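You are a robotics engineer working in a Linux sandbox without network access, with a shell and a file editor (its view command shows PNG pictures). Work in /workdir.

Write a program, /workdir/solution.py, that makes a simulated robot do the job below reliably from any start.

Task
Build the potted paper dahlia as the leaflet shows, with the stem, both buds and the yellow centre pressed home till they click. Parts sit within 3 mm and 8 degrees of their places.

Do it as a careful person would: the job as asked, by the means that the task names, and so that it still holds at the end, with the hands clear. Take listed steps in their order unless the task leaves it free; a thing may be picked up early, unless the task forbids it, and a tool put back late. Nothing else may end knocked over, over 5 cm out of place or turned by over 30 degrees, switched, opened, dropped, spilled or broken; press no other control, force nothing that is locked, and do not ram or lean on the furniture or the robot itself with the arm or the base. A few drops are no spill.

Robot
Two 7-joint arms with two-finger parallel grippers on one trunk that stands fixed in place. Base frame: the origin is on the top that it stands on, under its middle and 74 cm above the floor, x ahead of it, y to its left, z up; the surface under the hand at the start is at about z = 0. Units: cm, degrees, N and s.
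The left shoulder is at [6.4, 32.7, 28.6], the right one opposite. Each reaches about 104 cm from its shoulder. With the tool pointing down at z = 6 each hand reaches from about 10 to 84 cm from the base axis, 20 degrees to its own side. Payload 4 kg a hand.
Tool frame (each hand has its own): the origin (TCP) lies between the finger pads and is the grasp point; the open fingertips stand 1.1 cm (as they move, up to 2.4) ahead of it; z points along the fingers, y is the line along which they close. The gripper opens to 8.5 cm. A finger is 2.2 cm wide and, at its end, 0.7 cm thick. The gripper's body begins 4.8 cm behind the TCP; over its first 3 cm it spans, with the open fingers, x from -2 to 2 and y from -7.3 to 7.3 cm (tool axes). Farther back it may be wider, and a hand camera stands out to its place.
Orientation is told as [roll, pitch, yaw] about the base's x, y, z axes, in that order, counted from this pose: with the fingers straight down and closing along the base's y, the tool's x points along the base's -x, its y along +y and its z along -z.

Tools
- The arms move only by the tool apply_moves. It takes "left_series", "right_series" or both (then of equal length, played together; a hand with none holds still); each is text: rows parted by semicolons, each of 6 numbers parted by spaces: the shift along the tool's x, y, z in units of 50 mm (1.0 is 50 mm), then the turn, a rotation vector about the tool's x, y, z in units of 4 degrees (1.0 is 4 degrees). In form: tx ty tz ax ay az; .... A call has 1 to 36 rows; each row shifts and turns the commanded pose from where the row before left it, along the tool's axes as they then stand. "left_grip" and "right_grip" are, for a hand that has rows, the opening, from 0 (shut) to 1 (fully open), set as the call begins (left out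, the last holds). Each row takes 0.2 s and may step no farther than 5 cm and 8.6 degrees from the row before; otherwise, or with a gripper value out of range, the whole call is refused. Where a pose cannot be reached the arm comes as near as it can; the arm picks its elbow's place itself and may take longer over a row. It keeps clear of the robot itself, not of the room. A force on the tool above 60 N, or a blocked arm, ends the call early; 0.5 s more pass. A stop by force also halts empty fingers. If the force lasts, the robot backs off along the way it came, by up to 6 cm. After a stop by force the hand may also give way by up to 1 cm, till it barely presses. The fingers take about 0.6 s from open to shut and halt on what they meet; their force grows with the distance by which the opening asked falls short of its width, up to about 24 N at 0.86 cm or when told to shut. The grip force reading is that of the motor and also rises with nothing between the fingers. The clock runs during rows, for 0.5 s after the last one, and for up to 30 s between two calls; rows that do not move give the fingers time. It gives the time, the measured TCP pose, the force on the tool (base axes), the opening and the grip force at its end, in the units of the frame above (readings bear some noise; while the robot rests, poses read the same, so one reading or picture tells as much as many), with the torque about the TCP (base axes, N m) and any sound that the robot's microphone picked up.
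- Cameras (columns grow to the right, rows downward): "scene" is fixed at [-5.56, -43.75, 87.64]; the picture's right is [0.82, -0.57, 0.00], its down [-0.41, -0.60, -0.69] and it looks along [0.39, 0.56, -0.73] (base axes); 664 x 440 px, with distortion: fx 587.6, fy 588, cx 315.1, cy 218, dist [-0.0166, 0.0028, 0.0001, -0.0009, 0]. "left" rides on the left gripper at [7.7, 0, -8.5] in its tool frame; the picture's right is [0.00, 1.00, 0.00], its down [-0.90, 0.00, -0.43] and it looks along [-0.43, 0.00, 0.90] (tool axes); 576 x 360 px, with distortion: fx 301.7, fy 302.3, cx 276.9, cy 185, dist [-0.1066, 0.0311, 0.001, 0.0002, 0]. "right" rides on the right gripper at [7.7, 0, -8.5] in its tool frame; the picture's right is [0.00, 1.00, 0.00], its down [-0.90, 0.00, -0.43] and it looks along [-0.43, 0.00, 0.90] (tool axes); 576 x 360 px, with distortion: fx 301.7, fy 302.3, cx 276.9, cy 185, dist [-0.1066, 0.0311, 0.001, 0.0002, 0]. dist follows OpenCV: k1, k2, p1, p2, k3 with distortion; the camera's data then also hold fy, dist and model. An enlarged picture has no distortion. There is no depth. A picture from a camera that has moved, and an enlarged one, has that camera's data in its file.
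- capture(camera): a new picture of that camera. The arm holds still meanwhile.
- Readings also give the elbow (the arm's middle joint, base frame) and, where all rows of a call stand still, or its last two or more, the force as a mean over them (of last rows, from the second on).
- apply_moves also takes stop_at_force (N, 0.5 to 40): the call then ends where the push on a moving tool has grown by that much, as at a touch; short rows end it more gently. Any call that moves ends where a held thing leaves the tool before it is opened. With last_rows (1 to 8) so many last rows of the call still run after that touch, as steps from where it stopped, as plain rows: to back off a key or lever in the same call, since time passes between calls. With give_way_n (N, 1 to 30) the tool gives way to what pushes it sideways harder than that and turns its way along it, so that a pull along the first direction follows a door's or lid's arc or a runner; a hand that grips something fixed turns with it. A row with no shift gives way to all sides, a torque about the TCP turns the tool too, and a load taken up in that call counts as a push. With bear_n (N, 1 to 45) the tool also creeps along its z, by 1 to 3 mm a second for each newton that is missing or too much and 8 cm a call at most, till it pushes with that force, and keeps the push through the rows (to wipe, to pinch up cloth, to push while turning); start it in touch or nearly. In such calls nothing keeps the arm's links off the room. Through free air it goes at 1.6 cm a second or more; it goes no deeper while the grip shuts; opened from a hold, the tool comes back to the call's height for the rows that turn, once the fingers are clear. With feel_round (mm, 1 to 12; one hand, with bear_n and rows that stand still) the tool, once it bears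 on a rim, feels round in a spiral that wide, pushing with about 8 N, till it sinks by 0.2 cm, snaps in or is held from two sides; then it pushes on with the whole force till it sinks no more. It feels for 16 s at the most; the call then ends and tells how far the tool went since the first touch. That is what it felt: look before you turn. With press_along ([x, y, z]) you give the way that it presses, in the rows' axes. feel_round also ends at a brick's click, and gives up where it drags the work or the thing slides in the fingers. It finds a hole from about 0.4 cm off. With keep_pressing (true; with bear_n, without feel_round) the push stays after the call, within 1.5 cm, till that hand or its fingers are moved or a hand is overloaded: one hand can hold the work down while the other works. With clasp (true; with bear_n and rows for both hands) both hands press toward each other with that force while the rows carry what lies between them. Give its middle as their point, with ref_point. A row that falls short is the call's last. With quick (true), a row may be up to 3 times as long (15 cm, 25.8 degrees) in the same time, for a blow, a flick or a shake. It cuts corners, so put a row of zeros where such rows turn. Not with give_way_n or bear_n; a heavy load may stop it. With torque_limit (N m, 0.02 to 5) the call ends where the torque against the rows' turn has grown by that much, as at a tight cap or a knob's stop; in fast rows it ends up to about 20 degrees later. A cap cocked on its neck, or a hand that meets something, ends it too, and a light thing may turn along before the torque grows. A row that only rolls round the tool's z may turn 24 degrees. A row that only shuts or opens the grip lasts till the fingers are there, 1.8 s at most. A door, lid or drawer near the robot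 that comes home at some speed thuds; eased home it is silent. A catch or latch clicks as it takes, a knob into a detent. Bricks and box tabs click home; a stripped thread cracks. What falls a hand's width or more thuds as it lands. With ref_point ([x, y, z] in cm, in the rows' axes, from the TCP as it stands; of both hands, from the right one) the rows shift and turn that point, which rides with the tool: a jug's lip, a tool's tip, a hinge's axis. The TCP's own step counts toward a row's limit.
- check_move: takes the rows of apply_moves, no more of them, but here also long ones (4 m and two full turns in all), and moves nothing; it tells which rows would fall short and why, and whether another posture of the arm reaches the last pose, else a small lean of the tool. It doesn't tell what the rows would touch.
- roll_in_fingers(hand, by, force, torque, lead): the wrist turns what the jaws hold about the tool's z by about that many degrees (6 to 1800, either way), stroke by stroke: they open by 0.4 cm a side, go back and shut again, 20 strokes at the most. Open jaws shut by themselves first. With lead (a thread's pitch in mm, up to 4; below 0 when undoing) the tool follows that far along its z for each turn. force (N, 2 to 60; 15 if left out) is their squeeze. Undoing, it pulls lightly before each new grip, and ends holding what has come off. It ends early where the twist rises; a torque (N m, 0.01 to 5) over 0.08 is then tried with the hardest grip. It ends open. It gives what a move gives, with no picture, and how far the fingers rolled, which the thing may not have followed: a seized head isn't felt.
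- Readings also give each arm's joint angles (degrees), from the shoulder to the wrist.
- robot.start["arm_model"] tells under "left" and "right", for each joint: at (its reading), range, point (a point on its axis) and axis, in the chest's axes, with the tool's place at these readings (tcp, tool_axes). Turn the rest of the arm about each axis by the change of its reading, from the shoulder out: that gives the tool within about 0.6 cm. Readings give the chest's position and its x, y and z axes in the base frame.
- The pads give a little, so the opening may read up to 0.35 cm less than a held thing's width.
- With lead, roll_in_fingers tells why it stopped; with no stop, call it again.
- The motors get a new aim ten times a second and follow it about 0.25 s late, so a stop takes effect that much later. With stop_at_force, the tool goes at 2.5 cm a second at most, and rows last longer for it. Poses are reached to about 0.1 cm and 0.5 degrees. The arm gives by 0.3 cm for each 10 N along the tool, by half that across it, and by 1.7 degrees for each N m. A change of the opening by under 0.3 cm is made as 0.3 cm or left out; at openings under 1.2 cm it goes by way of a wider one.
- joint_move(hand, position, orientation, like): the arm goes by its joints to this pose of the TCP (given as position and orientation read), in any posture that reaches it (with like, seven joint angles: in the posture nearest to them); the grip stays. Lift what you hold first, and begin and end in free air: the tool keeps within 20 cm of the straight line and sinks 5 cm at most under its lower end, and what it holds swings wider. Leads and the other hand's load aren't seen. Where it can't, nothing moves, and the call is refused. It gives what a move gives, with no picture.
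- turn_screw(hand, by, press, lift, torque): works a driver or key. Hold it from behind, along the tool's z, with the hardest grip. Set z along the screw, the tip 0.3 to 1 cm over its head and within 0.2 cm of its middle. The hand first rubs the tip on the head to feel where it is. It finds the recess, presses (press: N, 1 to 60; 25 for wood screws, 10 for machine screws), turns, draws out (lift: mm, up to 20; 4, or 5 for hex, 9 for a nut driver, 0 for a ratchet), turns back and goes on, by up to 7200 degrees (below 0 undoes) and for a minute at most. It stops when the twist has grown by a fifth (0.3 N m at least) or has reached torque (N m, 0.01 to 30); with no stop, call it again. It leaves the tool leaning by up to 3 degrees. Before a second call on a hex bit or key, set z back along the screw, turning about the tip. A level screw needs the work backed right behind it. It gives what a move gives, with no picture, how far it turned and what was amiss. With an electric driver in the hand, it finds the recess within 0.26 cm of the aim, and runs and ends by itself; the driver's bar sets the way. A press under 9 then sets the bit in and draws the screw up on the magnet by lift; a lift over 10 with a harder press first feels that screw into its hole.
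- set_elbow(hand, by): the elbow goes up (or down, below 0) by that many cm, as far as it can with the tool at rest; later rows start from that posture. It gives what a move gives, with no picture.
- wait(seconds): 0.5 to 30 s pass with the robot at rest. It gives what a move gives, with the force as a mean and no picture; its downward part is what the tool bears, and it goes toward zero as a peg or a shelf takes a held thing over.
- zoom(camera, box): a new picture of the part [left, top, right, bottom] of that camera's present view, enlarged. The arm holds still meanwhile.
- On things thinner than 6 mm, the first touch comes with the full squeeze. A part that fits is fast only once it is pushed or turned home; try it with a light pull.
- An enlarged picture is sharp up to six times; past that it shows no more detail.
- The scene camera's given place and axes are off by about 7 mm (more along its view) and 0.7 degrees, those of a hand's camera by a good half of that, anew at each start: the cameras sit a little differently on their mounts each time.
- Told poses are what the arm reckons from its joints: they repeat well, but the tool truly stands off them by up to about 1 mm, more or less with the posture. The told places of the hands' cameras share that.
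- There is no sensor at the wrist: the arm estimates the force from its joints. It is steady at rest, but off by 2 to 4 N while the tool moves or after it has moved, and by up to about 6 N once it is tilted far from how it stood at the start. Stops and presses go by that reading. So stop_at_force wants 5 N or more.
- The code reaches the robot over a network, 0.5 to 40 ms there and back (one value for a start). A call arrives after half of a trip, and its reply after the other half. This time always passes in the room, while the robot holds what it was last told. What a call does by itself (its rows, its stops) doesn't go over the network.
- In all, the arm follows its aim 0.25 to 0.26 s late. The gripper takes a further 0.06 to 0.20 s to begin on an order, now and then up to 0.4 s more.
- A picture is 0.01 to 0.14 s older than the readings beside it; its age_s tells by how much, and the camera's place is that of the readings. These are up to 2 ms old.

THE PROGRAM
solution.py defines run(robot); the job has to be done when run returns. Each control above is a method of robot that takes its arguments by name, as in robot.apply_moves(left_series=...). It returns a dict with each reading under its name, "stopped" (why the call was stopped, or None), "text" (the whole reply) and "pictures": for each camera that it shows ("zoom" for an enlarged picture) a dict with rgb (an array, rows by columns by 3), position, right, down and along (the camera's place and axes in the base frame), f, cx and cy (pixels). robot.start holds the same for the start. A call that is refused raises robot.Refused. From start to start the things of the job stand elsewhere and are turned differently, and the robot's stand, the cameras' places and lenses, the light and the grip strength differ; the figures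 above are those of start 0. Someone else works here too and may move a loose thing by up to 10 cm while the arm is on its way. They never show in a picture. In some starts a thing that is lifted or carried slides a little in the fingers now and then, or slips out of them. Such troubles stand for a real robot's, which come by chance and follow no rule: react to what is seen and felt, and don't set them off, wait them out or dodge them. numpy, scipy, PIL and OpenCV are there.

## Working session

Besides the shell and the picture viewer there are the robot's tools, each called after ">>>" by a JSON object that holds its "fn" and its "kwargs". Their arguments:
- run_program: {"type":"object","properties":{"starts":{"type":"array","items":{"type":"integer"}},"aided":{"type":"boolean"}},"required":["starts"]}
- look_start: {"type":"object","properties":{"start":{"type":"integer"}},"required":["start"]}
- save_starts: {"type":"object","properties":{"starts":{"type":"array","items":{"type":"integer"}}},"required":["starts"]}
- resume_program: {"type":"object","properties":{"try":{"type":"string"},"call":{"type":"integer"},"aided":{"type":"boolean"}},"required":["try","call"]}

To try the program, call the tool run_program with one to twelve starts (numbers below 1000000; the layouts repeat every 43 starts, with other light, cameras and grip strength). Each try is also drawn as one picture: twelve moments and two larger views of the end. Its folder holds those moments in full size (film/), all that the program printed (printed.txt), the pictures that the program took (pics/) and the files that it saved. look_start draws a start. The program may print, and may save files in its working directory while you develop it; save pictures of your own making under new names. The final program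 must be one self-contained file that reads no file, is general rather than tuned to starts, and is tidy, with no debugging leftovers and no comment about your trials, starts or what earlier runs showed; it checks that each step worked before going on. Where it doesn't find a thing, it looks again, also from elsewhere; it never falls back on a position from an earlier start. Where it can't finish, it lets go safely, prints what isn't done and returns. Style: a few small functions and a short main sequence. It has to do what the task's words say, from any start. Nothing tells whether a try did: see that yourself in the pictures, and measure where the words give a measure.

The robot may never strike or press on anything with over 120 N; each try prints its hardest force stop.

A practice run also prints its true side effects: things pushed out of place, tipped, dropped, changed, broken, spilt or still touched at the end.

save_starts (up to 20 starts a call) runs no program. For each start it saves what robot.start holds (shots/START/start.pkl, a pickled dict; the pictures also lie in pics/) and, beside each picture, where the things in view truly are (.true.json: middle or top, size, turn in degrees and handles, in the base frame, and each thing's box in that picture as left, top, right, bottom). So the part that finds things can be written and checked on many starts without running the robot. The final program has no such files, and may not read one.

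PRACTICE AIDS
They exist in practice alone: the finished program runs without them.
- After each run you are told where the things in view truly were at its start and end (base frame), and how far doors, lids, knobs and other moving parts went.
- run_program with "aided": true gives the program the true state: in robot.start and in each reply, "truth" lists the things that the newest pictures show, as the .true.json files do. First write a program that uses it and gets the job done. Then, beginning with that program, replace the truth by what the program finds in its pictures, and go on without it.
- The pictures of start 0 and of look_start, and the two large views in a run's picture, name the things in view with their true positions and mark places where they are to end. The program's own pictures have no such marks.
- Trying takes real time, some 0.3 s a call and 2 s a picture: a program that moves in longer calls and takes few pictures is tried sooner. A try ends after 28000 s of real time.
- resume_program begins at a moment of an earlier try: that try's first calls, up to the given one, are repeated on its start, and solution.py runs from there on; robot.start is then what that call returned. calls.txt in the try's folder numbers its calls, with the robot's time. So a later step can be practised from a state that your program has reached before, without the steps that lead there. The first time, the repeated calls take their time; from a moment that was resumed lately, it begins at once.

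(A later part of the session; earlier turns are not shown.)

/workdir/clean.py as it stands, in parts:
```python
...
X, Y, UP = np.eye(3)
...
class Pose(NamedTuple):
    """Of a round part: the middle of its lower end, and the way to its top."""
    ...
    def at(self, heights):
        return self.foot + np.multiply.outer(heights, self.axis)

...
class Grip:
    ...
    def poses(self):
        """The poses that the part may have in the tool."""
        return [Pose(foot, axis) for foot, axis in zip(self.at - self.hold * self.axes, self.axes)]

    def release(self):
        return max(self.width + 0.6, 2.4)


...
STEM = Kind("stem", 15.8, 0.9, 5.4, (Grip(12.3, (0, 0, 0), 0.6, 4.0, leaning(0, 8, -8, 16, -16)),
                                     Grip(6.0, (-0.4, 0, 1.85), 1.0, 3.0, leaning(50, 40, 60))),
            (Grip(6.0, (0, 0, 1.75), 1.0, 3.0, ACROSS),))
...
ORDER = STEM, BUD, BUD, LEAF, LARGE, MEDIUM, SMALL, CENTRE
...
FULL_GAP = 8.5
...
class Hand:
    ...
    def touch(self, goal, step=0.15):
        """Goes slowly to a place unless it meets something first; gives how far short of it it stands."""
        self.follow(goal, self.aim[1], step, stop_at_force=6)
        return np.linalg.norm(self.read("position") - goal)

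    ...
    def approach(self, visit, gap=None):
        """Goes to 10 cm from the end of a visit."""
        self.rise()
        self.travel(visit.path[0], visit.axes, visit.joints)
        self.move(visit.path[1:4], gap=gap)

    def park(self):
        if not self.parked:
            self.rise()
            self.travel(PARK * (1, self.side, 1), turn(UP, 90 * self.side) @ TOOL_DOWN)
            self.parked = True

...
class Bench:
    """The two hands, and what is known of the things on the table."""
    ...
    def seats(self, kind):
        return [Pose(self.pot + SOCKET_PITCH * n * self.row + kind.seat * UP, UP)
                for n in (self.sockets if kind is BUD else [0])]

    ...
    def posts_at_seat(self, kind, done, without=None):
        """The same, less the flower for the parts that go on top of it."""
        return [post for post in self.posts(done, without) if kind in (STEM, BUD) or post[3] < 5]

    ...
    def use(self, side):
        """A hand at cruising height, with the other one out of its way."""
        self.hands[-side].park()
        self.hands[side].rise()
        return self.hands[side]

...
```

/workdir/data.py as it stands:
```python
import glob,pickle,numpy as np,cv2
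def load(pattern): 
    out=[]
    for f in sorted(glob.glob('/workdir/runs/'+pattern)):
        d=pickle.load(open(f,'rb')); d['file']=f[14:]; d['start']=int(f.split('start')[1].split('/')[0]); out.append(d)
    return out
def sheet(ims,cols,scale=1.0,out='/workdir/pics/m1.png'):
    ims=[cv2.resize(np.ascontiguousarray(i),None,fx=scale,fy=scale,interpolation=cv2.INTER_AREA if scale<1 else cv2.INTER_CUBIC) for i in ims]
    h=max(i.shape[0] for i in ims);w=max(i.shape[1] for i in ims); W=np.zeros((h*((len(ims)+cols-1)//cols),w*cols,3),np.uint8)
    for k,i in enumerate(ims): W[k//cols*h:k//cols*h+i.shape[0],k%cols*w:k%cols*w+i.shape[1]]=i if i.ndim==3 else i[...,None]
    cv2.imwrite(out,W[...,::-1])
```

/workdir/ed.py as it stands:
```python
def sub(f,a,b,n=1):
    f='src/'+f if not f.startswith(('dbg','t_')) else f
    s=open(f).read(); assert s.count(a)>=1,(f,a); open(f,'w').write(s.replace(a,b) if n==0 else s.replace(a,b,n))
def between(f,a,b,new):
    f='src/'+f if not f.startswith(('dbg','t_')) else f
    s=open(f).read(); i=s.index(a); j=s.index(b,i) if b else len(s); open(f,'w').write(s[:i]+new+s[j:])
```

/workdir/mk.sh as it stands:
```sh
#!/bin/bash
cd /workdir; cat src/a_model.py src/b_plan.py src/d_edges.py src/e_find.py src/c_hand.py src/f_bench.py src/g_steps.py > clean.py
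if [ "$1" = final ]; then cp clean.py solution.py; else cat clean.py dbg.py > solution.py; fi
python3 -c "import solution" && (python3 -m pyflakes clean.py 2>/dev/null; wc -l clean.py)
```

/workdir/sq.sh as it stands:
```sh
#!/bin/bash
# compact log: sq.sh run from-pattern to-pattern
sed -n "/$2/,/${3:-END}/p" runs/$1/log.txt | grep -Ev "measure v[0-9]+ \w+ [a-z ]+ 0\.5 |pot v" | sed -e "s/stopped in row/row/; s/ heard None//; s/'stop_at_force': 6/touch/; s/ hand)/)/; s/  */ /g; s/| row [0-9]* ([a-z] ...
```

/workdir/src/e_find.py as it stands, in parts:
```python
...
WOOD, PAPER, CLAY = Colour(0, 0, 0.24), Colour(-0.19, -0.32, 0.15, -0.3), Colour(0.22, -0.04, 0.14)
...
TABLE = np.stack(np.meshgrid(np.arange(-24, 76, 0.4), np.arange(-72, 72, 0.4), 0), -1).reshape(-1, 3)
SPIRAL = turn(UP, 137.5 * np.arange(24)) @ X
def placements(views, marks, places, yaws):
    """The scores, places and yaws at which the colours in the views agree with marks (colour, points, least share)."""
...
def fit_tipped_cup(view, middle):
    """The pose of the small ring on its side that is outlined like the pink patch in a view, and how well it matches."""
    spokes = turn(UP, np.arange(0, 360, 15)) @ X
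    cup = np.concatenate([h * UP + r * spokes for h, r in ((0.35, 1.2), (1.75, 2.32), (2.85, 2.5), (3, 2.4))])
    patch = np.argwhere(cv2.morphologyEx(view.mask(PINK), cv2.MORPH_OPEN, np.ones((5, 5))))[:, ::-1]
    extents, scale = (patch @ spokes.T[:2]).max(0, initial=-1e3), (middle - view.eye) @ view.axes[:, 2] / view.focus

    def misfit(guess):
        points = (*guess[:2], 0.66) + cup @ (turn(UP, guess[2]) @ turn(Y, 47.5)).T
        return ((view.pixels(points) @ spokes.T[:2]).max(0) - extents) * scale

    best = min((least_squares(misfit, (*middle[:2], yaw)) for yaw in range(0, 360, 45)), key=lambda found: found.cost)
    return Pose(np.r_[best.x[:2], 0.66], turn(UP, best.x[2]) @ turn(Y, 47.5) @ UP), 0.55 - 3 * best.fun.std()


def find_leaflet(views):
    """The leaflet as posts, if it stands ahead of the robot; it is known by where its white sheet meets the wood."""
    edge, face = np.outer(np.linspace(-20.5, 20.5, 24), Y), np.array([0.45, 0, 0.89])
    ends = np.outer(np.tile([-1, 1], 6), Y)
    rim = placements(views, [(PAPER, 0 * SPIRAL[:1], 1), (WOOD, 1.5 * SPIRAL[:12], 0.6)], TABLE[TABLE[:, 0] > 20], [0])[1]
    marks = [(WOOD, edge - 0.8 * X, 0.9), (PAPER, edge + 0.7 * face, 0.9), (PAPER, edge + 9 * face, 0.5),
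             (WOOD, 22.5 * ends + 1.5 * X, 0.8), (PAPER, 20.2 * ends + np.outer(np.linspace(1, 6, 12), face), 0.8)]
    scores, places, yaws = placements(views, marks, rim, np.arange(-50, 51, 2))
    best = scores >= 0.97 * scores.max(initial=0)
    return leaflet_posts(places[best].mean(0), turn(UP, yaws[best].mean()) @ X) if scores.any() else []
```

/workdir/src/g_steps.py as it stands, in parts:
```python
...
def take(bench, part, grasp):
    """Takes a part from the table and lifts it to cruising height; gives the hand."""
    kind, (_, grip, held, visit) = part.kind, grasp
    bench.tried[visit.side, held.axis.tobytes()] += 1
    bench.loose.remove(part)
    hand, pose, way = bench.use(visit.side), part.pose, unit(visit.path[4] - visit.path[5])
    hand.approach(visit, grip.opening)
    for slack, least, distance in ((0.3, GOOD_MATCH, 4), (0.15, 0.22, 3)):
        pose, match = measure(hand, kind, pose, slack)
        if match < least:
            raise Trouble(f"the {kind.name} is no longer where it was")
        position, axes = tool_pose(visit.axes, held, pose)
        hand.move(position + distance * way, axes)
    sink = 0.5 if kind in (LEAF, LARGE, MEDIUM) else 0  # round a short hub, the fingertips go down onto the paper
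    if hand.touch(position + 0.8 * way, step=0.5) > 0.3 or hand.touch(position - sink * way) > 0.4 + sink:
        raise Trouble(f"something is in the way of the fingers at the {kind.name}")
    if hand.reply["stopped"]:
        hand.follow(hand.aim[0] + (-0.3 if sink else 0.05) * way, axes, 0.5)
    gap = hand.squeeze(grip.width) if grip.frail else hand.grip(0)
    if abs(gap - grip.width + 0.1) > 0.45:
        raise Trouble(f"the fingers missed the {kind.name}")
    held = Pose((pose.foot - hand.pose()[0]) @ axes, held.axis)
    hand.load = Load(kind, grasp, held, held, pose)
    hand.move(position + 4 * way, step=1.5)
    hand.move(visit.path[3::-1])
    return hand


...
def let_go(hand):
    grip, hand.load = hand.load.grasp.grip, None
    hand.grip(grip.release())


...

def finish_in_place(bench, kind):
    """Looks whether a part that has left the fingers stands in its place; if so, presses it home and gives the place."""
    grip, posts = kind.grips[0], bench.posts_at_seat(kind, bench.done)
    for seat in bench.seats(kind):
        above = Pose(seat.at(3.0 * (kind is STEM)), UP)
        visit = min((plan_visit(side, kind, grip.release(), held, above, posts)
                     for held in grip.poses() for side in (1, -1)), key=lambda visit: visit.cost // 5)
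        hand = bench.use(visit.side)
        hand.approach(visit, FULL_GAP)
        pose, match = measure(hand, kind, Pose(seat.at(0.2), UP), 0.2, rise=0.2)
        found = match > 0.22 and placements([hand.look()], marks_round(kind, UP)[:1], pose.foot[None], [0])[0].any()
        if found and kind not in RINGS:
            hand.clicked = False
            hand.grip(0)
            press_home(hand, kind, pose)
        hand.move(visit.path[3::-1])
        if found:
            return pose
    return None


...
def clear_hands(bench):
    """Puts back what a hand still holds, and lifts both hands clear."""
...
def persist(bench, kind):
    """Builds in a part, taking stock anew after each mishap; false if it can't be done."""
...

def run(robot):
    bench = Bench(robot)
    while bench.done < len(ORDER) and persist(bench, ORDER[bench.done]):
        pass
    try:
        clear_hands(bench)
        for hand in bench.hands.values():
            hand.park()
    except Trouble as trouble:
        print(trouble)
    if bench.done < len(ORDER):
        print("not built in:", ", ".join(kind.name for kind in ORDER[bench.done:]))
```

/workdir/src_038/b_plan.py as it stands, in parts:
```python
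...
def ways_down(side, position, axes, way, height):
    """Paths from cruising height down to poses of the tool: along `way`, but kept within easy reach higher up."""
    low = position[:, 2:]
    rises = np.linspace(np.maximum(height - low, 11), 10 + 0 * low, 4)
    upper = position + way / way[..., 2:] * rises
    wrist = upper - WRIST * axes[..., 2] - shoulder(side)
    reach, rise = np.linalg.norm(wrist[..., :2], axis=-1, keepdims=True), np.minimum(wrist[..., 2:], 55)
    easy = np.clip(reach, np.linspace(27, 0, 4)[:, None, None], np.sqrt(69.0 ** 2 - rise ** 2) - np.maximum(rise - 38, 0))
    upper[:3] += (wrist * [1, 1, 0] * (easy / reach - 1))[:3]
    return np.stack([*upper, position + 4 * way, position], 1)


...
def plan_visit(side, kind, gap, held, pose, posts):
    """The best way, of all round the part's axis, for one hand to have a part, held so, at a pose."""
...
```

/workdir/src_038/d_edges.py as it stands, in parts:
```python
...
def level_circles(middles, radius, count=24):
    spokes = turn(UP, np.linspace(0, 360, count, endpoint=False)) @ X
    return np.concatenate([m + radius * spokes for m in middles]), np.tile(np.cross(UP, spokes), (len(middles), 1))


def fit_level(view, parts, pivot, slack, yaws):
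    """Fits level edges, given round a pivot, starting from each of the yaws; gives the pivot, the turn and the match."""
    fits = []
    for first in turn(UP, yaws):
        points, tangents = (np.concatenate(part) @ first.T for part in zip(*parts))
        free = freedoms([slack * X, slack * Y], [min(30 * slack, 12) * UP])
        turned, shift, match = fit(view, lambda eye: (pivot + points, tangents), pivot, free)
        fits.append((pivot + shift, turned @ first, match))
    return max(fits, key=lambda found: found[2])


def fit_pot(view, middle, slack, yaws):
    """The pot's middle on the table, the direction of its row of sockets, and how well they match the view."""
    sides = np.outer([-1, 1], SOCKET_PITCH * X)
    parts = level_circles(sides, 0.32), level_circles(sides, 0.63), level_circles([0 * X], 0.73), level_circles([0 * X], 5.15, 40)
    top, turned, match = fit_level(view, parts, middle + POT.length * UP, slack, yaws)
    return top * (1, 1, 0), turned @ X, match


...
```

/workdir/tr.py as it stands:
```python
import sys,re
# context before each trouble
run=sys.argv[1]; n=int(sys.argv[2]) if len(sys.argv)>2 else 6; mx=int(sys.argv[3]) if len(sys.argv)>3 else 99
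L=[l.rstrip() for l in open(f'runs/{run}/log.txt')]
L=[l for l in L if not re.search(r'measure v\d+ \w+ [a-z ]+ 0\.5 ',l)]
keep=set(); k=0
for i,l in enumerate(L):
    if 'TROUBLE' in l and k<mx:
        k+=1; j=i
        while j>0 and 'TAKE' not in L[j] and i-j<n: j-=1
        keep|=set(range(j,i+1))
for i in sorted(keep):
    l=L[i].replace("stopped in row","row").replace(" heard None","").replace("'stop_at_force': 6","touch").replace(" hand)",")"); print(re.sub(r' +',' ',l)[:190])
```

```bash
cd /workdir && cat > e8.py <<'EOF'
from ed import *
between('g_steps.py','def finish_in_place','        hand = bench.use(visit.side)\n        hand.approach(visit, FULL_GAP)','''def finish_in_place(bench, kind):
    """Looks whether a part that has left the fingers stands in its place; if so, sends it home and gives the place."""
    grip, posts = kind.grips[0], bench.posts_at_seat(kind, bench.done)
    for seat in bench.seats(kind):
        above = Pose(seat.at(3.0 * (kind is STEM)), UP)
        visit = min((plan_visit(side, kind, grip.release(), held, above, posts)
                     for held in grip.poses() for side in (1, -1)), key=lambda visit: np.floor(visit.cost / 5))
        if not np.isfinite(visit.cost):
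            continue
''')
between('g_steps.py','def run(robot)',None,'''def withdraw(bench):
    """Leaves both hands empty and out of the way; a part that can't be put back is let down where it is."""
    for attempt in range(4):
        try:
            for hand in bench.hands.values():
                if hand.load and attempt > 1:
                    hand.touch(hand.aim[0] * (1, 1, 0), step=0.5)
                    let_go(hand)
            clear_hands(bench)
            for hand in bench.hands.values():
                hand.park()
            return
        except Trouble as trouble:
            print(trouble)


def run(robot):
    bench = Bench(robot)
    for kind in ORDER:
        if not persist(bench, kind):
            print("not built in:", ", ".join(left.name for left in ORDER[bench.done:]))
            break
    withdraw(bench)
''')
sub('b_plan.py','''    easy = np.clip(reach, np.linspace(27, 0, 4)[:, None, None], np.sqrt(69.0 ** 2 - rise ** 2) - np.maximum(rise - 38, 0))
''','''    farthest = np.sqrt(69.0 ** 2 - rise ** 2) - np.maximum(rise - 38, 0)
    easy = np.clip(reach, np.linspace(27, 0, 4)[:, None, None], farthest)
''')
sub('d_edges.py','"""Fits level edges, given round a pivot, starting from each of the yaws; gives the pivot, the turn and the match."""','"""Fits level edges, given round a pivot, from each of the yaws; gives the pivot, the turn and the match."""')
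sub('d_edges.py','''    parts = level_circles(sides, 0.32), level_circles(sides, 0.63), level_circles([0 * X], 0.73), level_circles([0 * X], 5.15, 40)
''','''    parts = (level_circles(sides, 0.32), level_circles(sides, 0.63),
             level_circles([0 * X], 0.73), level_circles([0 * X], 5.15, 40))
''')
sub('e_find.py','"""The pose of the small ring on its side that is outlined like the pink patch in a view, and how well it matches."""','"""The pose of the small ring on its side that is outlined like the pink patch in a view, and how well."""')
sub('e_find.py','''    rim = placements(views, [(PAPER, 0 * SPIRAL[:1], 1), (WOOD, 1.5 * SPIRAL[:12], 0.6)], TABLE[TABLE[:, 0] > 20], [0])[1]
''','''    ahead = TABLE[TABLE[:, 0] > 20]
    rim = placements(views, [(PAPER, 0 * SPIRAL[:1], 1), (WOOD, 1.5 * SPIRAL[:12], 0.6)], ahead, [0])[1]
''')
EOF
python3 e8.py && ./mk.sh && awk 'length>120 {print FILENAME": "FNR": "length}' src/*.py; python3 -c "import pyflakes"
```

```text
1184 clean.py
Traceback (most recent call last):
  File "<string>", line 1, in <module>
    import pyflakes
ModuleNotFoundError: No module named 'pyflakes'
```

>>> {"fn": "run_program", "kwargs": {"starts": [1032,1036,1040,1044,1048,1052,1056,1060,1064,1068,1072,1073]}}

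```text
start 1032: the program ran to its end; ended at 624 s after 315 calls; force stops 0; side effects: none; picture: runs/041_start1032/film.png
truly, at the start (base frame, cm): plaster-filled pot middle [41.1, 15.5, 3.8], turned -81.0 degrees; large petal ring middle [25.0, -5.3, 1.3], turned -87.0 degrees; medium petal ring middle [45.7, 30.8, 1.6], turned -83.0 degrees; small petal ring middle [29.3, 26.1, 1.6], turned 118.0 degrees; dahlia stem middle [48.8, -11.9, 8.6], turned -81.0 degrees; dahlia bud middle [17.6, 8.4, 0.8], turned -126.0 degrees; dahlia bud middle [41.4, -23.4, 0.8], turned -40.0 degrees; dahlia centre middle [53.3, 4.4, 1.0], turned -155.0 degrees; drilled block middle [48.8, -11.9, 1.4], turned -81.0 degrees; ribbon reel middle [63.5, 61.5, 1.1], turned -90.0 degrees; leaflet middle [68.5, 19.8, 13.3], turned -84.0 degrees
truly, at the end (base frame, cm): plaster-filled pot middle [41.1, 15.5, 3.8], turned -81.0 degrees; leaf ring middle [41.4, 15.3, 15.2], turned -21.0 degrees; large petal ring middle [41.0, 15.5, 17.2], turned -157.0 degrees; medium petal ring middle [41.2, 15.4, 18.8], turned -23.0 degrees; small petal ring middle [41.1, 15.5, 20.2], turned -94.0 degrees; dahlia stem middle [41.1, 15.5, 13.3], turned -82.0 degrees; dahlia centre middle [41.1, 15.5, 21.5], turned -126.0 degrees

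start 1036: the program ran to its end; ended at 829 s after 400 calls; force stops 0; side effects: none; picture: runs/041_start1036/film.png
truly, at the start (base frame, cm): plaster-filled pot middle [35.4, 11.1, 3.8], turned -146.0 degrees; leaf ring middle [22.7, 31.2, 0.7], turned 87.0 degrees; large petal ring middle [17.2, -14.9, 1.3], turned 165.0 degrees; medium petal ring middle [19.0, 2.3, 1.6], turned 10.0 degrees; small petal ring middle [39.6, 27.6, 1.6], turned -175.0 degrees; dahlia stem middle [39.6, -15.5, 8.6], turned -86.0 degrees; dahlia bud middle [37.9, -3.5, 0.8], turned -11.0 degrees; dahlia bud middle [35.5, -32.7, 0.8], turned 40.0 degrees; dahlia centre middle [46.2, -1.0, 1.0], turned -47.0 degrees; drilled block middle [39.6, -15.5, 1.4], turned -86.0 degrees; leaflet middle [66.4, -3.9, 13.3], turned -90.0 degrees; ribbon reel middle [63.5, 51.5, 1.1], turned -90.0 degrees; crepe fold middle [72.0, 50.0, 1.8], turned -89.0 degrees
truly, at the end (base frame, cm): plaster-filled pot middle [35.4, 11.0, 3.8], turned -146.0 degrees; leaf ring middle [35.4, 11.4, 15.2], turned 86.0 degrees; large petal ring middle [35.4, 10.9, 17.2], turned -70.0 degrees; medium petal ring middle [21.1, -1.6, 1.6], turned 157.0 degrees; small petal ring middle [39.6, 27.6, 1.6], turned -175.0 degrees; dahlia bud middle [37.9, 12.7, 8.8], turned 61.0 degrees; dahlia bud middle [32.9, 9.3, 8.8], turned -150.0 degrees; dahlia centre middle [48.9, 0.1, 1.0], turned -176.0 degrees
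the leaf ring is no longer where it was
the medium ring slipped out of the fingers
the medium ring is no longer where it was
the medium ring is no longer where it was
the medium ring is no longer where it was
the medium ring is no longer where it was
the medium ring is no longer where it was
not built in: medium ring, small ring, centre

start 1040: the program ran to its end; ended at 587 s after 293 calls; force stops 0; side effects: none; picture: runs/041_start1040/film.png
truly, at the start (base frame, cm): plaster-filled pot middle [38.3, 8.5, 3.8], turned 149.0 degrees; leaf ring middle [43.6, 31.1, 0.7], turned -123.0 degrees; large petal ring middle [21.8, -12.7, 1.3], turned 20.0 degrees; medium petal ring middle [23.9, 28.7, 1.6], turned 89.0 degrees; small petal ring middle [22.8, 11.2, 1.6], turned -47.0 degrees; dahlia stem middle [52.4, -1.2, 8.6], turned -84.0 degrees; dahlia bud middle [52.3, 13.1, 0.8], turned -61.0 degrees; dahlia bud middle [46.8, -11.3, 0.8], turned 135.0 degrees; dahlia centre middle [15.5, 2.6, 1.0], turned -56.0 degrees; drilled block middle [52.4, -1.2, 1.4], turned -84.0 degrees; leaflet middle [68.5, 5.6, 13.3], turned -88.0 degrees; dye tub middle [74.0, -21.0, 2.7], turned -80.0 degrees; dye tub middle [72.0, -26.5, 2.7], turned -115.0 degrees
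truly, at the end (base frame, cm): plaster-filled pot middle [38.4, 8.5, 3.8], turned 150.0 degrees; leaf ring middle [38.1, 8.2, 15.2], turned -120.0 degrees; large petal ring middle [38.3, 8.6, 17.2], turned 145.0 degrees; medium petal ring middle [38.2, 8.5, 18.8], turned 160.0 degrees; small petal ring middle [38.4, 8.5, 20.2], turned 21.0 degrees; dahlia stem middle [38.4, 8.5, 13.3], turned -149.0 degrees; dahlia bud middle [35.8, 10.0, 8.8], turned 151.0 degrees; dahlia bud middle [40.9, 7.0, 8.8], turned -45.0 degrees; dahlia centre middle [38.4, 8.5, 21.5], turned -94.0 degrees

start 1044: the program ran to its end; ended at 698 s after 365 calls; force stops 0; side effects: none; picture: runs/041_start1044/film.png
truly, at the start (base frame, cm): plaster-filled pot middle [25.6, 24.0, 3.8], turned -129.0 degrees; leaf ring middle [52.7, 47.7, 0.7], turned -83.0 degrees; large petal ring middle [16.6, -17.1, 1.3], turned -118.0 degrees; medium petal ring middle [46.4, 29.6, 1.6], turned 12.0 degrees; small petal ring middle [49.9, 9.0, 1.6], turned -102.0 degrees; dahlia stem middle [43.0, -6.1, 8.6], turned -58.0 degrees; dahlia bud middle [41.5, 17.6, 0.8], turned 139.0 degrees; dahlia bud middle [37.4, -5.4, 0.8], turned 40.0 degrees; dahlia centre middle [13.0, 1.1, 1.0], turned -11.0 degrees; drilled block middle [43.0, -6.1, 1.4], turned -58.0 degrees; leaflet middle [67.3, 15.3, 13.3], turned -93.0 degrees; ribbon reel middle [63.5, 61.5, 1.1], turned -90.0 degrees
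truly, at the end (base frame, cm): plaster-filled pot middle [25.6, 23.9, 3.8], turned -129.0 degrees; leaf ring middle [25.8, 23.6, 15.2], turned -65.0 degrees; large petal ring middle [25.5, 23.8, 17.2], turned -124.0 degrees; medium petal ring middle [25.5, 24.0, 18.8], turned 146.0 degrees; small petal ring middle [25.6, 23.9, 20.2], turned 156.0 degrees; dahlia stem middle [25.6, 23.9, 13.3], turned -13.0 degrees; dahlia bud middle [27.5, 26.2, 8.8], turned 74.0 degrees; dahlia centre middle [25.6, 23.9, 21.5], turned -64.0 degrees
the medium ring is no longer where it was

start 1048: the program ran to its end; ended at 784 s after 411 calls; force stops 0; side effects: none; picture: runs/041_start1048/film.png
truly, at the start (base frame, cm): plaster-filled pot middle [34.3, -1.4, 3.8], turned 100.0 degrees; leaf ring middle [26.5, 34.8, 0.7], turned -99.0 degrees; large petal ring middle [14.6, -15.9, 1.3], turned 2.0 degrees; medium petal ring middle [42.1, 16.2, 1.6], turned 174.0 degrees; small petal ring middle [49.5, -9.4, 1.6], turned -172.0 degrees; dahlia stem middle [35.1, -24.3, 8.6], turned -92.0 degrees; dahlia bud middle [30.6, 12.1, 0.8], turned -119.0 degrees; dahlia bud middle [50.5, -20.6, 0.8], turned -45.0 degrees; dahlia centre middle [22.3, 6.1, 1.0], turned 21.0 degrees; leaflet middle [65.8, 7.6, 13.3], turned -92.0 degrees; drilled block middle [35.1, -24.3, 1.4], turned -92.0 degrees
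truly, at the end (base frame, cm): plaster-filled pot middle [34.3, -1.4, 3.8], turned 100.0 degrees; leaf ring middle [34.2, -1.7, 15.2], turned -107.0 degrees; large petal ring middle [34.2, -1.5, 17.2], turned -113.0 degrees; medium petal ring middle [34.2, -1.3, 18.8], turned 167.0 degrees; small petal ring middle [34.3, -1.4, 20.2], turned 19.0 degrees; dahlia stem middle [34.3, -1.4, 13.3], turned 132.0 degrees; dahlia bud middle [34.8, -4.3, 8.8], turned -77.0 degrees; dahlia bud middle [33.8, 1.6, 8.8], turned 74.0 degrees; dahlia centre middle [34.3, -1.4, 21.5], turned -60.0 degrees
the large ring is no longer where it was
the fingers missed the small ring
the fingers missed the small ring

start 1052: the program ran to its end; ended at 624 s after 313 calls; force stops 0; side effects: none; picture: runs/041_start1052/film.png
truly, at the start (base frame, cm): plaster-filled pot middle [35.4, 3.6, 3.8], turned 33.0 degrees; leaf ring middle [39.6, 28.0, 0.7], turned -152.0 degrees; large petal ring middle [24.7, -30.4, 1.3], turned 12.0 degrees; medium petal ring middle [10.0, 14.0, 1.6], turned 134.0 degrees; small petal ring middle [49.6, -5.9, 1.6], turned 128.0 degrees; dahlia stem middle [41.8, -31.8, 8.6], turned -107.0 degrees; dahlia bud middle [49.5, -25.4, 0.8], turned 21.0 degrees; dahlia bud middle [50.5, -16.4, 0.8], turned 6.0 degrees; dahlia centre middle [23.7, -16.3, 1.0], turned 141.0 degrees; drilled block middle [41.8, -31.8, 1.4], turned -107.0 degrees; leaflet middle [67.9, 1.8, 13.3], turned -88.0 degrees
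truly, at the end (base frame, cm): plaster-filled pot middle [35.4, 3.6, 3.8], turned 33.0 degrees; leaf ring middle [35.8, 3.4, 15.2], turned -27.0 degrees; large petal ring middle [35.5, 3.5, 17.2], turned -25.0 degrees; medium petal ring middle [35.3, 3.7, 18.8], turned 128.0 degrees; small petal ring middle [35.4, 3.6, 20.2], turned -53.0 degrees; dahlia stem middle [35.4, 3.6, 13.3], turned 27.0 degrees; dahlia bud middle [32.9, 2.0, 8.8], turned -164.0 degrees; dahlia bud middle [37.9, 5.2, 8.8], turned 77.0 degrees; dahlia centre middle [35.4, 3.6, 21.5], turned 54.0 degrees

start 1056: the program ran to its end; ended at 576 s after 313 calls; force stops 0; side effects: none; picture: runs/041_start1056/film.png
truly, at the start (base frame, cm): plaster-filled pot middle [23.2, 5.5, 3.8], turned -12.0 degrees; leaf ring middle [46.0, 37.0, 0.7], turned 80.0 degrees; large petal ring middle [16.4, -18.1, 1.3], turned 6.0 degrees; medium petal ring middle [38.6, 17.5, 1.6], turned 79.0 degrees; small petal ring middle [25.5, 19.9, 1.6], turned 47.0 degrees; dahlia stem middle [40.9, -21.9, 8.6], turned -90.0 degrees; dahlia bud middle [48.0, -4.1, 0.8], turned -52.0 degrees; dahlia bud middle [50.1, 4.3, 0.8], turned 93.0 degrees; dahlia centre middle [38.7, -6.5, 1.0], turned 120.0 degrees; drilled block middle [40.9, -21.9, 1.4], turned -90.0 degrees; leaflet middle [66.9, 0.5, 13.3], turned -89.0 degrees
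truly, at the end (base frame, cm): plaster-filled pot middle [23.3, 5.5, 3.8], turned -12.0 degrees; leaf ring middle [23.5, 5.1, 15.2], turned -55.0 degrees; large petal ring middle [23.3, 5.3, 17.2], turned -36.0 degrees; medium petal ring middle [23.3, 5.6, 18.8], turned 78.0 degrees; small petal ring middle [23.3, 5.4, 20.2], turned 22.0 degrees; dahlia stem middle [23.3, 5.5, 13.3], turned 104.0 degrees; dahlia bud middle [20.3, 6.1, 8.8], turned -119.0 degrees; dahlia bud middle [26.2, 4.8, 8.8], turned -59.0 degrees; dahlia centre middle [23.3, 5.5, 21.5], turned -50.0 degrees

start 1060: the program ran to its end; ended at 563 s after 300 calls; force stops 0; side effects: none; picture: runs/041_start1060/film.png
truly, at the start (base frame, cm): plaster-filled pot middle [43.9, -9.6, 3.8], turned -115.0 degrees; leaf ring middle [35.2, 33.5, 0.7], turned 104.0 degrees; large petal ring middle [21.1, -31.3, 1.3], turned -96.0 degrees; medium petal ring middle [29.1, -1.0, 1.6], turned -174.0 degrees; dahlia stem middle [39.7, -30.1, 8.6], turned -106.0 degrees; dahlia bud middle [19.0, -15.7, 0.8], turned 31.0 degrees; dahlia bud middle [32.7, -43.5, 0.8], turned -2.0 degrees; dahlia centre middle [37.2, -44.2, 1.0], turned -55.0 degrees; leaflet middle [65.9, -2.1, 13.3], turned -87.0 degrees; dye tub middle [67.0, -68.0, 2.7], turned -70.0 degrees; plaster tub middle [73.0, -58.0, 4.0], turned -90.0 degrees; drilled block middle [39.7, -30.1, 1.4], turned -106.0 degrees; dye tub middle [72.0, -46.5, 2.7], turned -115.0 degrees; dye tub middle [74.0, -41.0, 2.7], turned -80.0 degrees; dye tub middle [72.0, -71.5, 2.7], turned -120.0 degrees; dye tub middle [75.0, -66.5, 2.7], turned -85.0 degrees
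truly, at the end (base frame, cm): plaster-filled pot middle [43.9, -9.6, 3.8], turned -115.0 degrees; leaf ring middle [43.7, -9.3, 15.2], turned 115.0 degrees; large petal ring middle [43.8, -9.8, 17.2], turned -111.0 degrees; medium petal ring middle [43.8, -9.6, 18.8], turned 165.0 degrees; small petal ring middle [43.9, -9.7, 20.2], turned -36.0 degrees; dahlia stem middle [43.9, -9.6, 13.3], turned 164.0 degrees; dahlia bud middle [42.6, -12.3, 8.8], turned -49.0 degrees; dahlia centre middle [43.9, -9.6, 21.5], turned -74.0 degrees

start 1064: the program ran to its end; ended at 634 s after 329 calls; force stops 0; side effects: none; picture: runs/041_start1064/film.png
truly, at the start (base frame, cm): plaster-filled pot middle [46.2, 8.7, 3.8], turned 11.0 degrees; leaf ring middle [38.0, 50.1, 0.7], turned -94.0 degrees; large petal ring middle [20.1, -16.2, 1.3], turned 122.0 degrees; medium petal ring middle [41.4, 22.4, 1.6], turned -89.0 degrees; small petal ring middle [19.0, 30.6, 1.6], turned 12.0 degrees; dahlia stem middle [44.2, -9.5, 8.6], turned -96.0 degrees; dahlia bud middle [23.6, 19.3, 0.8], turned -45.0 degrees; dahlia bud middle [37.2, -18.6, 0.8], turned -76.0 degrees; dahlia centre middle [18.3, 3.3, 1.0], turned 163.0 degrees; drilled block middle [44.2, -9.5, 1.4], turned -96.0 degrees; leaflet middle [65.8, 13.9, 13.3], turned -92.0 degrees; ribbon reel middle [63.5, 61.5, 1.1], turned -90.0 degrees
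truly, at the end (base frame, cm): plaster-filled pot middle [46.1, 8.8, 3.8], turned 11.0 degrees; leaf ring middle [46.1, 8.4, 15.2], turned -95.0 degrees; large petal ring middle [46.2, 8.7, 17.2], turned 4.0 degrees; medium petal ring middle [46.2, 8.7, 18.8], turned -67.0 degrees; small petal ring middle [46.1, 8.8, 20.2], turned -94.0 degrees; dahlia stem middle [46.1, 8.8, 13.3], turned -80.0 degrees; dahlia centre middle [46.1, 8.8, 21.5], turned -87.0 degrees

start 1068: the program ran to its end; ended at 668 s after 392 calls; force stops 0; side effects: none; picture: runs/041_start1068/film.png
truly, at the start (base frame, cm): plaster-filled pot middle [35.9, -1.3, 3.8], turned 13.0 degrees; leaf ring middle [39.3, 36.2, 0.7], turned -2.0 degrees; large petal ring middle [25.5, -21.1, 1.3], turned -164.0 degrees; medium petal ring middle [44.6, 15.8, 1.6], turned -108.0 degrees; small petal ring middle [13.6, 17.1, 1.6], turned 108.0 degrees; dahlia stem middle [42.5, -20.0, 8.6], turned -90.0 degrees; dahlia bud middle [46.7, -20.1, 0.8], turned -29.0 degrees; dahlia bud middle [46.6, -32.7, 0.8], turned 169.0 degrees; dahlia centre middle [54.5, -21.9, 1.0], turned 176.0 degrees; leaflet middle [65.9, 3.2, 13.3], turned -96.0 degrees; drilled block middle [42.5, -20.0, 1.4], turned -90.0 degrees
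truly, at the end (base frame, cm): plaster-filled pot middle [35.9, -1.3, 3.8], turned 13.0 degrees; leaf ring middle [36.3, -1.4, 15.2], turned -13.0 degrees; large petal ring middle [36.0, -1.4, 17.2], turned -39.0 degrees; medium petal ring middle [35.9, -1.5, 18.8], turned -112.0 degrees; small petal ring middle [35.9, -1.4, 20.2], turned 21.0 degrees; dahlia stem middle [35.9, -1.3, 13.3], turned -60.0 degrees; dahlia bud middle [33.0, -2.0, 8.8], turned 164.0 degrees; dahlia bud middle [38.8, -0.6, 8.8], turned -62.0 degrees; dahlia centre middle [35.9, -1.3, 21.5], turned 41.0 degrees
the centre slipped out of the fingers

start 1072: the program ran to its end; ended at 540 s after 282 calls; force stops 0; side effects: none; picture: runs/041_start1072/film.png
truly, at the start (base frame, cm): plaster-filled pot middle [25.4, 18.6, 3.8], turned 7.0 degrees; leaf ring middle [17.3, 53.5, 0.7], turned -166.0 degrees; large petal ring middle [24.9, -14.5, 1.3], turned 123.0 degrees; medium petal ring middle [24.8, 32.0, 1.6], turned 88.0 degrees; small petal ring middle [12.6, 12.9, 1.6], turned 131.0 degrees; dahlia stem middle [40.5, 6.2, 8.6], turned -90.0 degrees; dahlia bud middle [46.9, 11.0, 0.8], turned -20.0 degrees; dahlia bud middle [43.0, -16.1, 0.8], turned 64.0 degrees; dahlia centre middle [21.7, 5.4, 1.0], turned 84.0 degrees; drilled block middle [40.5, 6.2, 1.4], turned -90.0 degrees; leaflet middle [62.8, 11.5, 13.3], turned -85.0 degrees; ribbon reel middle [58.5, 66.5, 1.1], turned -90.0 degrees; dye tub middle [69.0, -16.0, 2.7], turned -80.0 degrees; dye tub middle [67.0, -21.5, 2.7], turned -115.0 degrees; crepe fold middle [67.0, 65.0, 1.8], turned -89.0 degrees
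truly, at the end (base frame, cm): plaster-filled pot middle [25.4, 18.6, 3.8], turned 7.0 degrees; leaf ring middle [25.6, 18.9, 15.2], turned 54.0 degrees; large petal ring middle [25.5, 18.6, 17.2], turned 4.0 degrees; medium petal ring middle [25.5, 18.5, 18.8], turned -34.0 degrees; small petal ring middle [25.4, 18.6, 20.2], turned 175.0 degrees; dahlia stem middle [25.4, 18.6, 13.3], turned -60.0 degrees; dahlia bud middle [22.4, 18.2, 8.8], turned -129.0 degrees; dahlia centre middle [25.4, 18.6, 21.5], turned -67.0 degrees

start 1073: the program ran to its end; ended at 578 s after 333 calls; force stops 0; side effects: none; picture: runs/041_start1073/film.png
truly, at the start (base frame, cm): plaster-filled pot middle [26.9, 7.6, 3.8], turned 90.0 degrees; leaf ring middle [28.8, 46.3, 0.7], turned 63.0 degrees; large petal ring middle [23.9, -21.3, 1.3], turned 88.0 degrees; medium petal ring middle [34.0, 24.7, 1.6], turned 100.0 degrees; small petal ring middle [22.9, 24.1, 1.6], turned 23.0 degrees; dahlia stem middle [41.0, -19.7, 8.6], turned -116.0 degrees; dahlia bud middle [34.9, -3.4, 0.8], turned -62.0 degrees; dahlia bud middle [44.7, 6.8, 0.8], turned -176.0 degrees; dahlia centre middle [8.3, 6.7, 1.0], turned -7.0 degrees; leaflet middle [65.8, 6.4, 13.3], turned -105.0 degrees; drilled block middle [41.0, -19.7, 1.4], turned -116.0 degrees
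truly, at the end (base frame, cm): plaster-filled pot middle [27.0, 7.6, 3.8], turned 90.0 degrees; leaf ring middle [27.3, 7.8, 15.2], turned 35.0 degrees; large petal ring middle [27.1, 7.6, 17.2], turned 41.0 degrees; medium petal ring middle [27.0, 7.7, 18.8], turned 102.0 degrees; small petal ring middle [27.0, 7.6, 20.2], turned 53.0 degrees; dahlia stem middle [27.0, 7.6, 13.3], turned 21.0 degrees; dahlia bud middle [27.0, 10.6, 8.8], turned 44.0 degrees; dahlia bud middle [27.0, 4.6, 8.8], turned -59.0 degrees; dahlia centre middle [27.0, 7.6, 21.5], turned -77.0 degrees
```

```bash
cd /workdir; ./sq.sh 041_start1036 "TAKE medium" | head -40; grep -E "measure.*medium ring 0.5" runs/041_start1036/log.txt | cut -c1-140; cat lv.py
```

```text
[278 514] TAKE medium ring -1 cost 0.4 width 1.8 lean -0 (18.8 1.9 3.3)
[282 547] measure v85 right medium ring 0.3 q 0.43 mid (18.95 2.09 1.63) tilt 0 az -180
[284 548] measure v86 right medium ring 0.15 q 0.41 mid (18.92 2.13 1.65) tilt 0 az -180
[287 553] right {touch} (18.91 2.16 3.41) F (1 1 2) gap 2.41 
[292 559] grip v87 medium ring q 0.37 F 27.7 gap 1.69 at (0.00 0.00 1.91) lean (-0.4 0.1) tilt 1
[294 569] carried cost 0.2 (35.3 11.1 20.5)
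[297 573] right {} (23.42 7.47 29.64) F (1 0 -2) gap 0.14 heard thud | row 4 (right): the held thing left the tool
[297 573] TROUBLE sight_seat the medium ring slipped out of the fingers
[313 608] TAKE medium ring 1 cost 0.1 width 1.8 lean -0 (20.6 -2.1 3.3)
[317 626] measure v95 left medium ring 0.3 q 0.17 mid (20.67 -1.42 1.61) tilt 0 az -180
[317 626] TROUBLE take the medium ring is no longer where it was
[333 665] TAKE medium ring 1 cost 1.2 width 1.8 lean -16 (20.5 -2.2 3.4)
[337 680] measure v103 left medium ring 0.3 q 0.20 mid (21.65 -1.57 1.61) tilt 0 az -180
[337 680] TROUBLE take the medium ring is no longer where it was
[354 714] TAKE medium ring -1 cost 1.2 width 1.8 lean -16 (20.5 -2.1 3.4)
[357 723] measure v112 right medium ring 0.3 q 0.20 mid (21.58 -1.80 1.61) tilt 0 az -180
[357 723] TROUBLE take the medium ring is no longer where it was
[374 758] TAKE medium ring 1 cost 2.4 width 1.8 lean 16 (20.8 -2.1 3.4)
[378 773] measure v121 left medium ring 0.3 q 0.09 mid (21.51 -1.77 1.62) tilt 0 az -180
[378 773] TROUBLE take the medium ring is no longer where it was
[394 808] TAKE medium ring -1 cost 2.4 width 1.8 lean 16 (20.8 -2.2 3.4)
[397 819] measure v129 right medium ring 0.3 q 0.17 mid (22.00 -2.19 1.62) tilt 0 az -180
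[397 819] TROUBLE take the medium ring is no longer where it was
[400 829] END real 1106 cpu 94 pictures 129
[ 11   21] measure v6 left medium ring 0.5 q 0.49 mid (18.82 1.91 1.61) tilt 0 az -180
[206  369] measure v66 left medium ring 0.5 q 0.49 mid (18.84 1.90 1.61) tilt 0 az -180
[303  589] measure v89 left medium ring 0.5 q 0.33 mid (20.65 -2.15 1.60) tilt 0 az -180
[324  647] measure v97 left medium ring 0.5 q 0.33 mid (20.66 -2.17 1.60) tilt 0 az -180
[344  696] measure v105 left medium ring 0.5 q 0.33 mid (20.64 -2.13 1.60) tilt 0 az -180
[363  738] measure v114 left medium ring 0.5 q 0.34 mid (20.68 -2.14 1.60) tilt 0 az -180
[385  790] measure v123 left medium ring 0.5 q 0.33 mid (20.61 -2.12 1.60) tilt 0 az -180
"""live-run helpers"""
import pickle,glob,sys,numpy as np,cv2
from data import sheet
from clean import *
import clean as c
NAMES={'dahlia stem':STEM,'dahlia bud':BUD,'leaf ring':LEAF,'large petal ring':LARGE,'medium petal ring':MEDIUM,'small petal ring':SMALL,'dahlia centre':CENTRE,'plaster-filled pot':POT}
KINDS={k.name:k for k in NAMES.values()}
def V(run,n):
    d=pickle.load(open(f'/workdir/runs/{run}/v{n:03d}.pkl','rb')); v=View(d,d['eye'],d['axes'],d['wood']); v.d=d; return v
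def fits(run):
    out=[]
    with open(f'/workdir/runs/{run}/fits.pkl','rb') as f:
        while True:
            try: out.append(pickle.load(f))
            except EOFError: return out
def draw(v,P=None,col=(0,255,255),gamma=.75,label=None,im=None):
    if im is None: im=(255*np.clip(v.rgb/255,0,1)**gamma).astype(np.uint8).copy()
    if P is not None:
        for u in v.pixels(P):
            if np.abs(u).max()<5000: cv2.circle(im,tuple(int(x) for x in np.round(u*16)),20,col,-1,cv2.LINE_AA,4)
    if label: cv2.putText(im,label,(4,16),0,.55,(255,255,255),2); cv2.putText(im,label,(4,16),0,.55,(0,0,0),1)
    return im
def show(items,cols=3,scale=.75):
    ims=[]
    for run,n in items:
        v=V(run,n); F=[f for f in fits(run) if n in f['views']]; P=None
        if F: f=max(F,key=lambda f:f['match']); P=round_edges(Shape(*f['shape']),Pose(*f['pose']),v.eye)[0]
        ims.append(draw(v,P,label=f'{run[4:]} v{n}'))
    sheet(ims,cols,scale)
if __name__=='__main__':
    it=[];run=None
    for a in sys.argv[1:]:
        if 'start' in a: run=a
        else: it.append((run,int(a)))
    show(it)
```

```bash
cd /workdir && python3 tr.py 041_start1048 8; python3 tr.py 041_start1068 8; for d in runs/041_*; do echo -n "$d snaps $(grep -c snap $d/log.txt) crack $(grep -c crack $d/log.txt) thud $(grep -c thud $d/log.txt); "; done
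```

```text
[173 306] TAKE large ring 1 cost 0.0 width 1.8 lean -0 (14.5 -15.7 3.2)
[177 322] measure v61 left large ring 0.3 q 0.47 mid (14.46 -15.80 1.40) tilt 0 az -180
[179 323] measure v62 left large ring 0.15 q 0.06 mid (14.33 -15.60 1.39) tilt 0 az -180
[179 323] TROUBLE take the large ring is no longer where it was
[257 483] TAKE small ring -1 cost 0.0 width 4.95 lean -0 (49.6 -9.2 3.3)
[261 514] measure v83 right small ring 0.3 q 0.39 mid (49.57 -9.39 1.63) tilt 0 az -180
[263 516] measure v84 right small ring 0.15 q 0.37 mid (49.58 -9.43 1.67) tilt 0 az -180
[268 523] right {} (49.61 -9.44 3.37) F (0 1 1) gap 4.67 | row 1 (right): the held thing left the tool
[284 538] squeezed gap 4.39 force 15.3
[284 538] TROUBLE take the fingers missed the small ring
[300 581] TAKE small ring 1 cost 0.2 width 4.95 lean -0 (49.7 -9.1 3.3)
[304 596] measure v91 left small ring 0.3 q 0.42 mid (49.51 -9.42 1.59) tilt 0 az -180
[306 597] measure v92 left small ring 0.15 q 0.40 mid (49.50 -9.41 1.58) tilt 0 az -180
[327 619] squeezed gap 4.39 force 15.0
[327 619] TROUBLE take the fingers missed the small ring
[ 48 64] TAKE centre -1 cost 6.8 width 2.8 lean -0 (55.0 -21.8 2.7)
[ 51 81] measure v40 right centre 0.3 q 0.39 mid (54.52 -22.02 1.03) tilt 84 az 176
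[ 53 82] measure v41 right centre 0.15 q 0.43 mid (54.55 -21.97 1.02) tilt 84 az 176
[ 58 89] right {} (54.57 -22.57 6.59) F (1 0 -0) gap 0.0 | row 3 (right): the held thing left the tool
[ 58 89] TROUBLE take the centre slipped out of the fingers
runs/041_start1032 snaps 4 crack 0 thud 0; runs/041_start1036 snaps 3 crack 0 thud 1; runs/041_start1040 snaps 4 crack 0 thud 0; runs/041_start1044 snaps 4 crack 0 thud 0; runs/041_start1048 snaps 4 crack 0 thud 0; runs/041_start1052 snaps 4 crack 0 thud 0; runs/041_start1056 snaps 4 crack 0 thud 0; runs/041_start1060 snaps 4 crack 0 thud 0; runs/041_start1064 snaps 4 crack 0 thud 0; runs/041_start1068 snaps 4 crack 0 thud 0; runs/041_start1072 snaps 4 crack 0 thud 0; runs/041_start1073 snaps 4 crack 0 thud 0; 
```

```bash
cd /workdir && python3 lv.py 041_start1036 89 95 103 112 121 129
```

```text
(no output)
```

View /workdir/pics/m1.png

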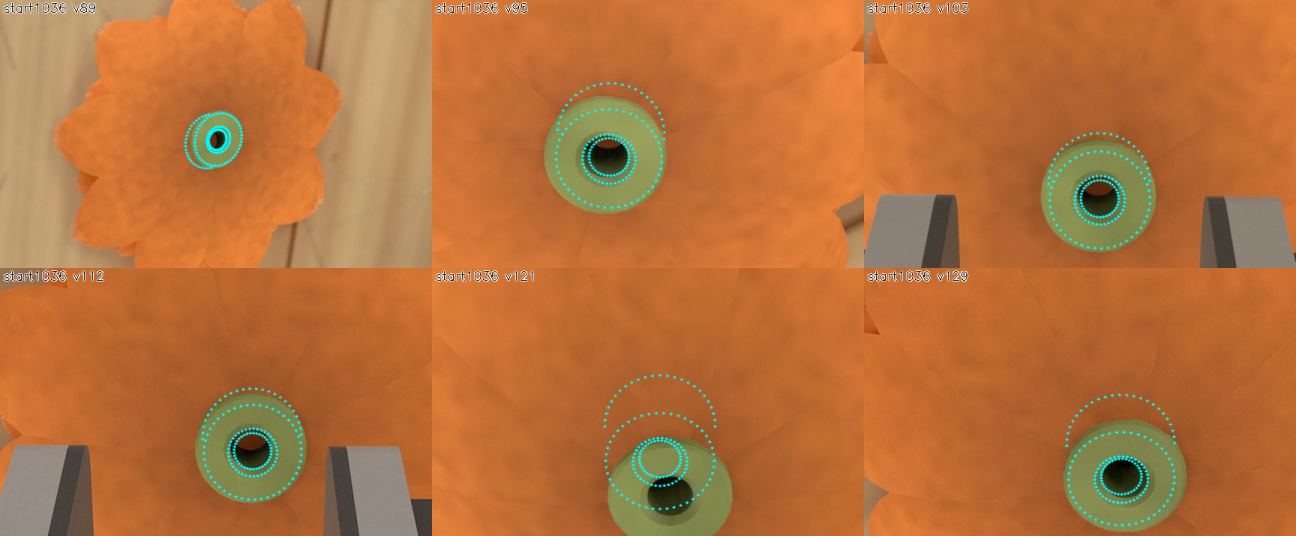

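```bash
cd /workdir && cat > t23.py <<'EOF'
import glob,re,collections,numpy as np
S=collections.defaultdict(list); Q=collections.defaultdict(list)
for f in sorted(glob.glob('runs/0[34]*/log.txt')):
    if f[5:8] not in ('030','031','038','039','040','041'): continue
    key=None
    for l in open(f):
        m=re.search(r'TAKE ([a-z ]+) -?1 cost \S+ width (\S+)',l)
        if m: key=(m[1],m[2]); first=True
        m=re.search(r'grip v\d+ ([a-z ]+) q (\S+) F (\S+) gap (\S+)',l)
        if m and key and first: S[key].append((float(m[4]),float(m[3]))); first=False
        m=re.search(r'squeezed gap (\S+) force (\S+)',l)
        if m: Q[key].append((float(m[1]),float(m[2])))
for D in S,Q:
    for k,v in D.items():
        v=np.array(v); print(k,len(v),'gap',np.percentile(v[:,0],[0,5,50,95,100]).round(2),'F',np.percentile(v[:,1],[0,5,50,95,100]).round(0))
    print()
EOF
python3 t23.py; grep -h "left the tool" runs/0{30,31,38,41}_*/log.txt | cut -c1-130
```

```text
('stem', '0.6') 61 gap [0.55 0.55 0.59 0.61 0.61] F [20. 22. 30. 41. 42.]
('bud', '2.45') 116 gap [2.23 2.32 2.37 2.43 2.45] F [ 7. 11. 13. 16. 19.]
('leaf ring', '1.8') 49 gap [1.64 1.65 1.77 1.82 1.82] F [19. 22. 31. 43. 45.]
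('large ring', '1.8') 51 gap [1.65 1.66 1.75 1.81 1.81] F [21. 22. 31. 41. 46.]
('medium ring', '1.8') 50 gap [1.17 1.65 1.76 1.8  1.82] F [ 6. 22. 30. 40. 45.]
('small ring', '4.95') 58 gap [4.47 4.52 4.8  4.93 4.98] F [10. 11. 13. 16. 18.]
('centre', '2.2') 46 gap [2.11 2.16 2.2  2.23 2.24] F [21. 22. 31. 42. 45.]
('stem', '1.0') 5 gap [0.96 0.96 0.99 1.   1.  ] F [24. 26. 34. 37. 37.]

('bud', '2.45') 127 gap [2.23 2.34 2.37 2.44 2.45] F [11. 11. 13. 16. 19.]
('small ring', '4.95') 76 gap [4.39 4.52 4.8  4.96 4.98] F [11. 11. 13. 16. 18.]
('bud', '6.3') 3 gap [5.99 5.99 6.01 6.01 6.01] F [12. 12. 12. 13. 13.]

[223  394]     left {} (45.40 30.34 26.07) F (-1 -2 -2) gap 0.0 heard thud | stopped in row 7 (left hand): the held thing left the
[281  519]     right {} (29.28 26.15 3.42) F (-1 -1 0) gap 4.89 heard None | stopped in row 1 (right hand): the held thing left th
[284  523]     right {} (29.27 26.15 3.45) F (-2 -1 1) gap 4.65 heard None | stopped in row 1 (right hand): the held thing left th
[271  432]     right {} (35.88 18.97 7.01) F (2 -2 -1) gap 1.84 heard None | stopped in row 2 (right hand): the held thing left th
[284  557]     right {} (30.78 12.51 39.01) F (1 0 1) gap 0.0 heard thud | stopped in row 12 (right hand): the held thing left the
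[315  631]     left {} (34.37 9.33 27.59) F (-1 3 1) gap 0.0 heard thud | stopped in row 5 (left hand): the held thing left the to
[384  786]     left {} (37.55 4.51 21.71) F (-0 3 1) gap 0.0 heard None | stopped in row 3 (left hand): the held thing left the to
[162  299]     left {} (24.98 -14.56 7.29) F (-0 1 -1) gap 0.0 heard None | stopped in row 3 (left hand): the held thing left the 
[294  544]     right {} (30.16 12.76 38.97) F (-2 0 -0) gap 0.0 heard thud | stopped (right hand): the held thing left the tool
[298  590]     left {} (47.14 33.45 16.53) F (0 1 -2) gap 0.0 heard None | stopped in row 4 (left hand): the held thing left the t
[297  573]     right {} (23.42 7.47 29.64) F (1 0 -2) gap 0.14 heard thud | stopped in row 4 (right hand): the held thing left the
[268  523]     right {} (49.61 -9.44 3.37) F (0 1 1) gap 4.67 heard None | stopped in row 1 (right hand): the held thing left the 
[ 58   89]     right {} (54.57 -22.57 6.59) F (1 0 -0) gap 0.0 heard None | stopped in row 3 (right hand): the held thing left the
[219  426]     right {} (12.25 12.99 3.27) F (-1 0 2) gap 4.67 heard None | stopped in row 1 (right hand): the held thing left the
```

```bash
cd /workdir && python3 - <<'EOF'
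from ed import *
sub('g_steps.py','if abs(gap - grip.width + 0.1) > 0.45:','if abs(gap - grip.width + 0.1) > 0.25 + grip.width / 10:')
EOF
./mk.sh
```

```text
1184 clean.py
```

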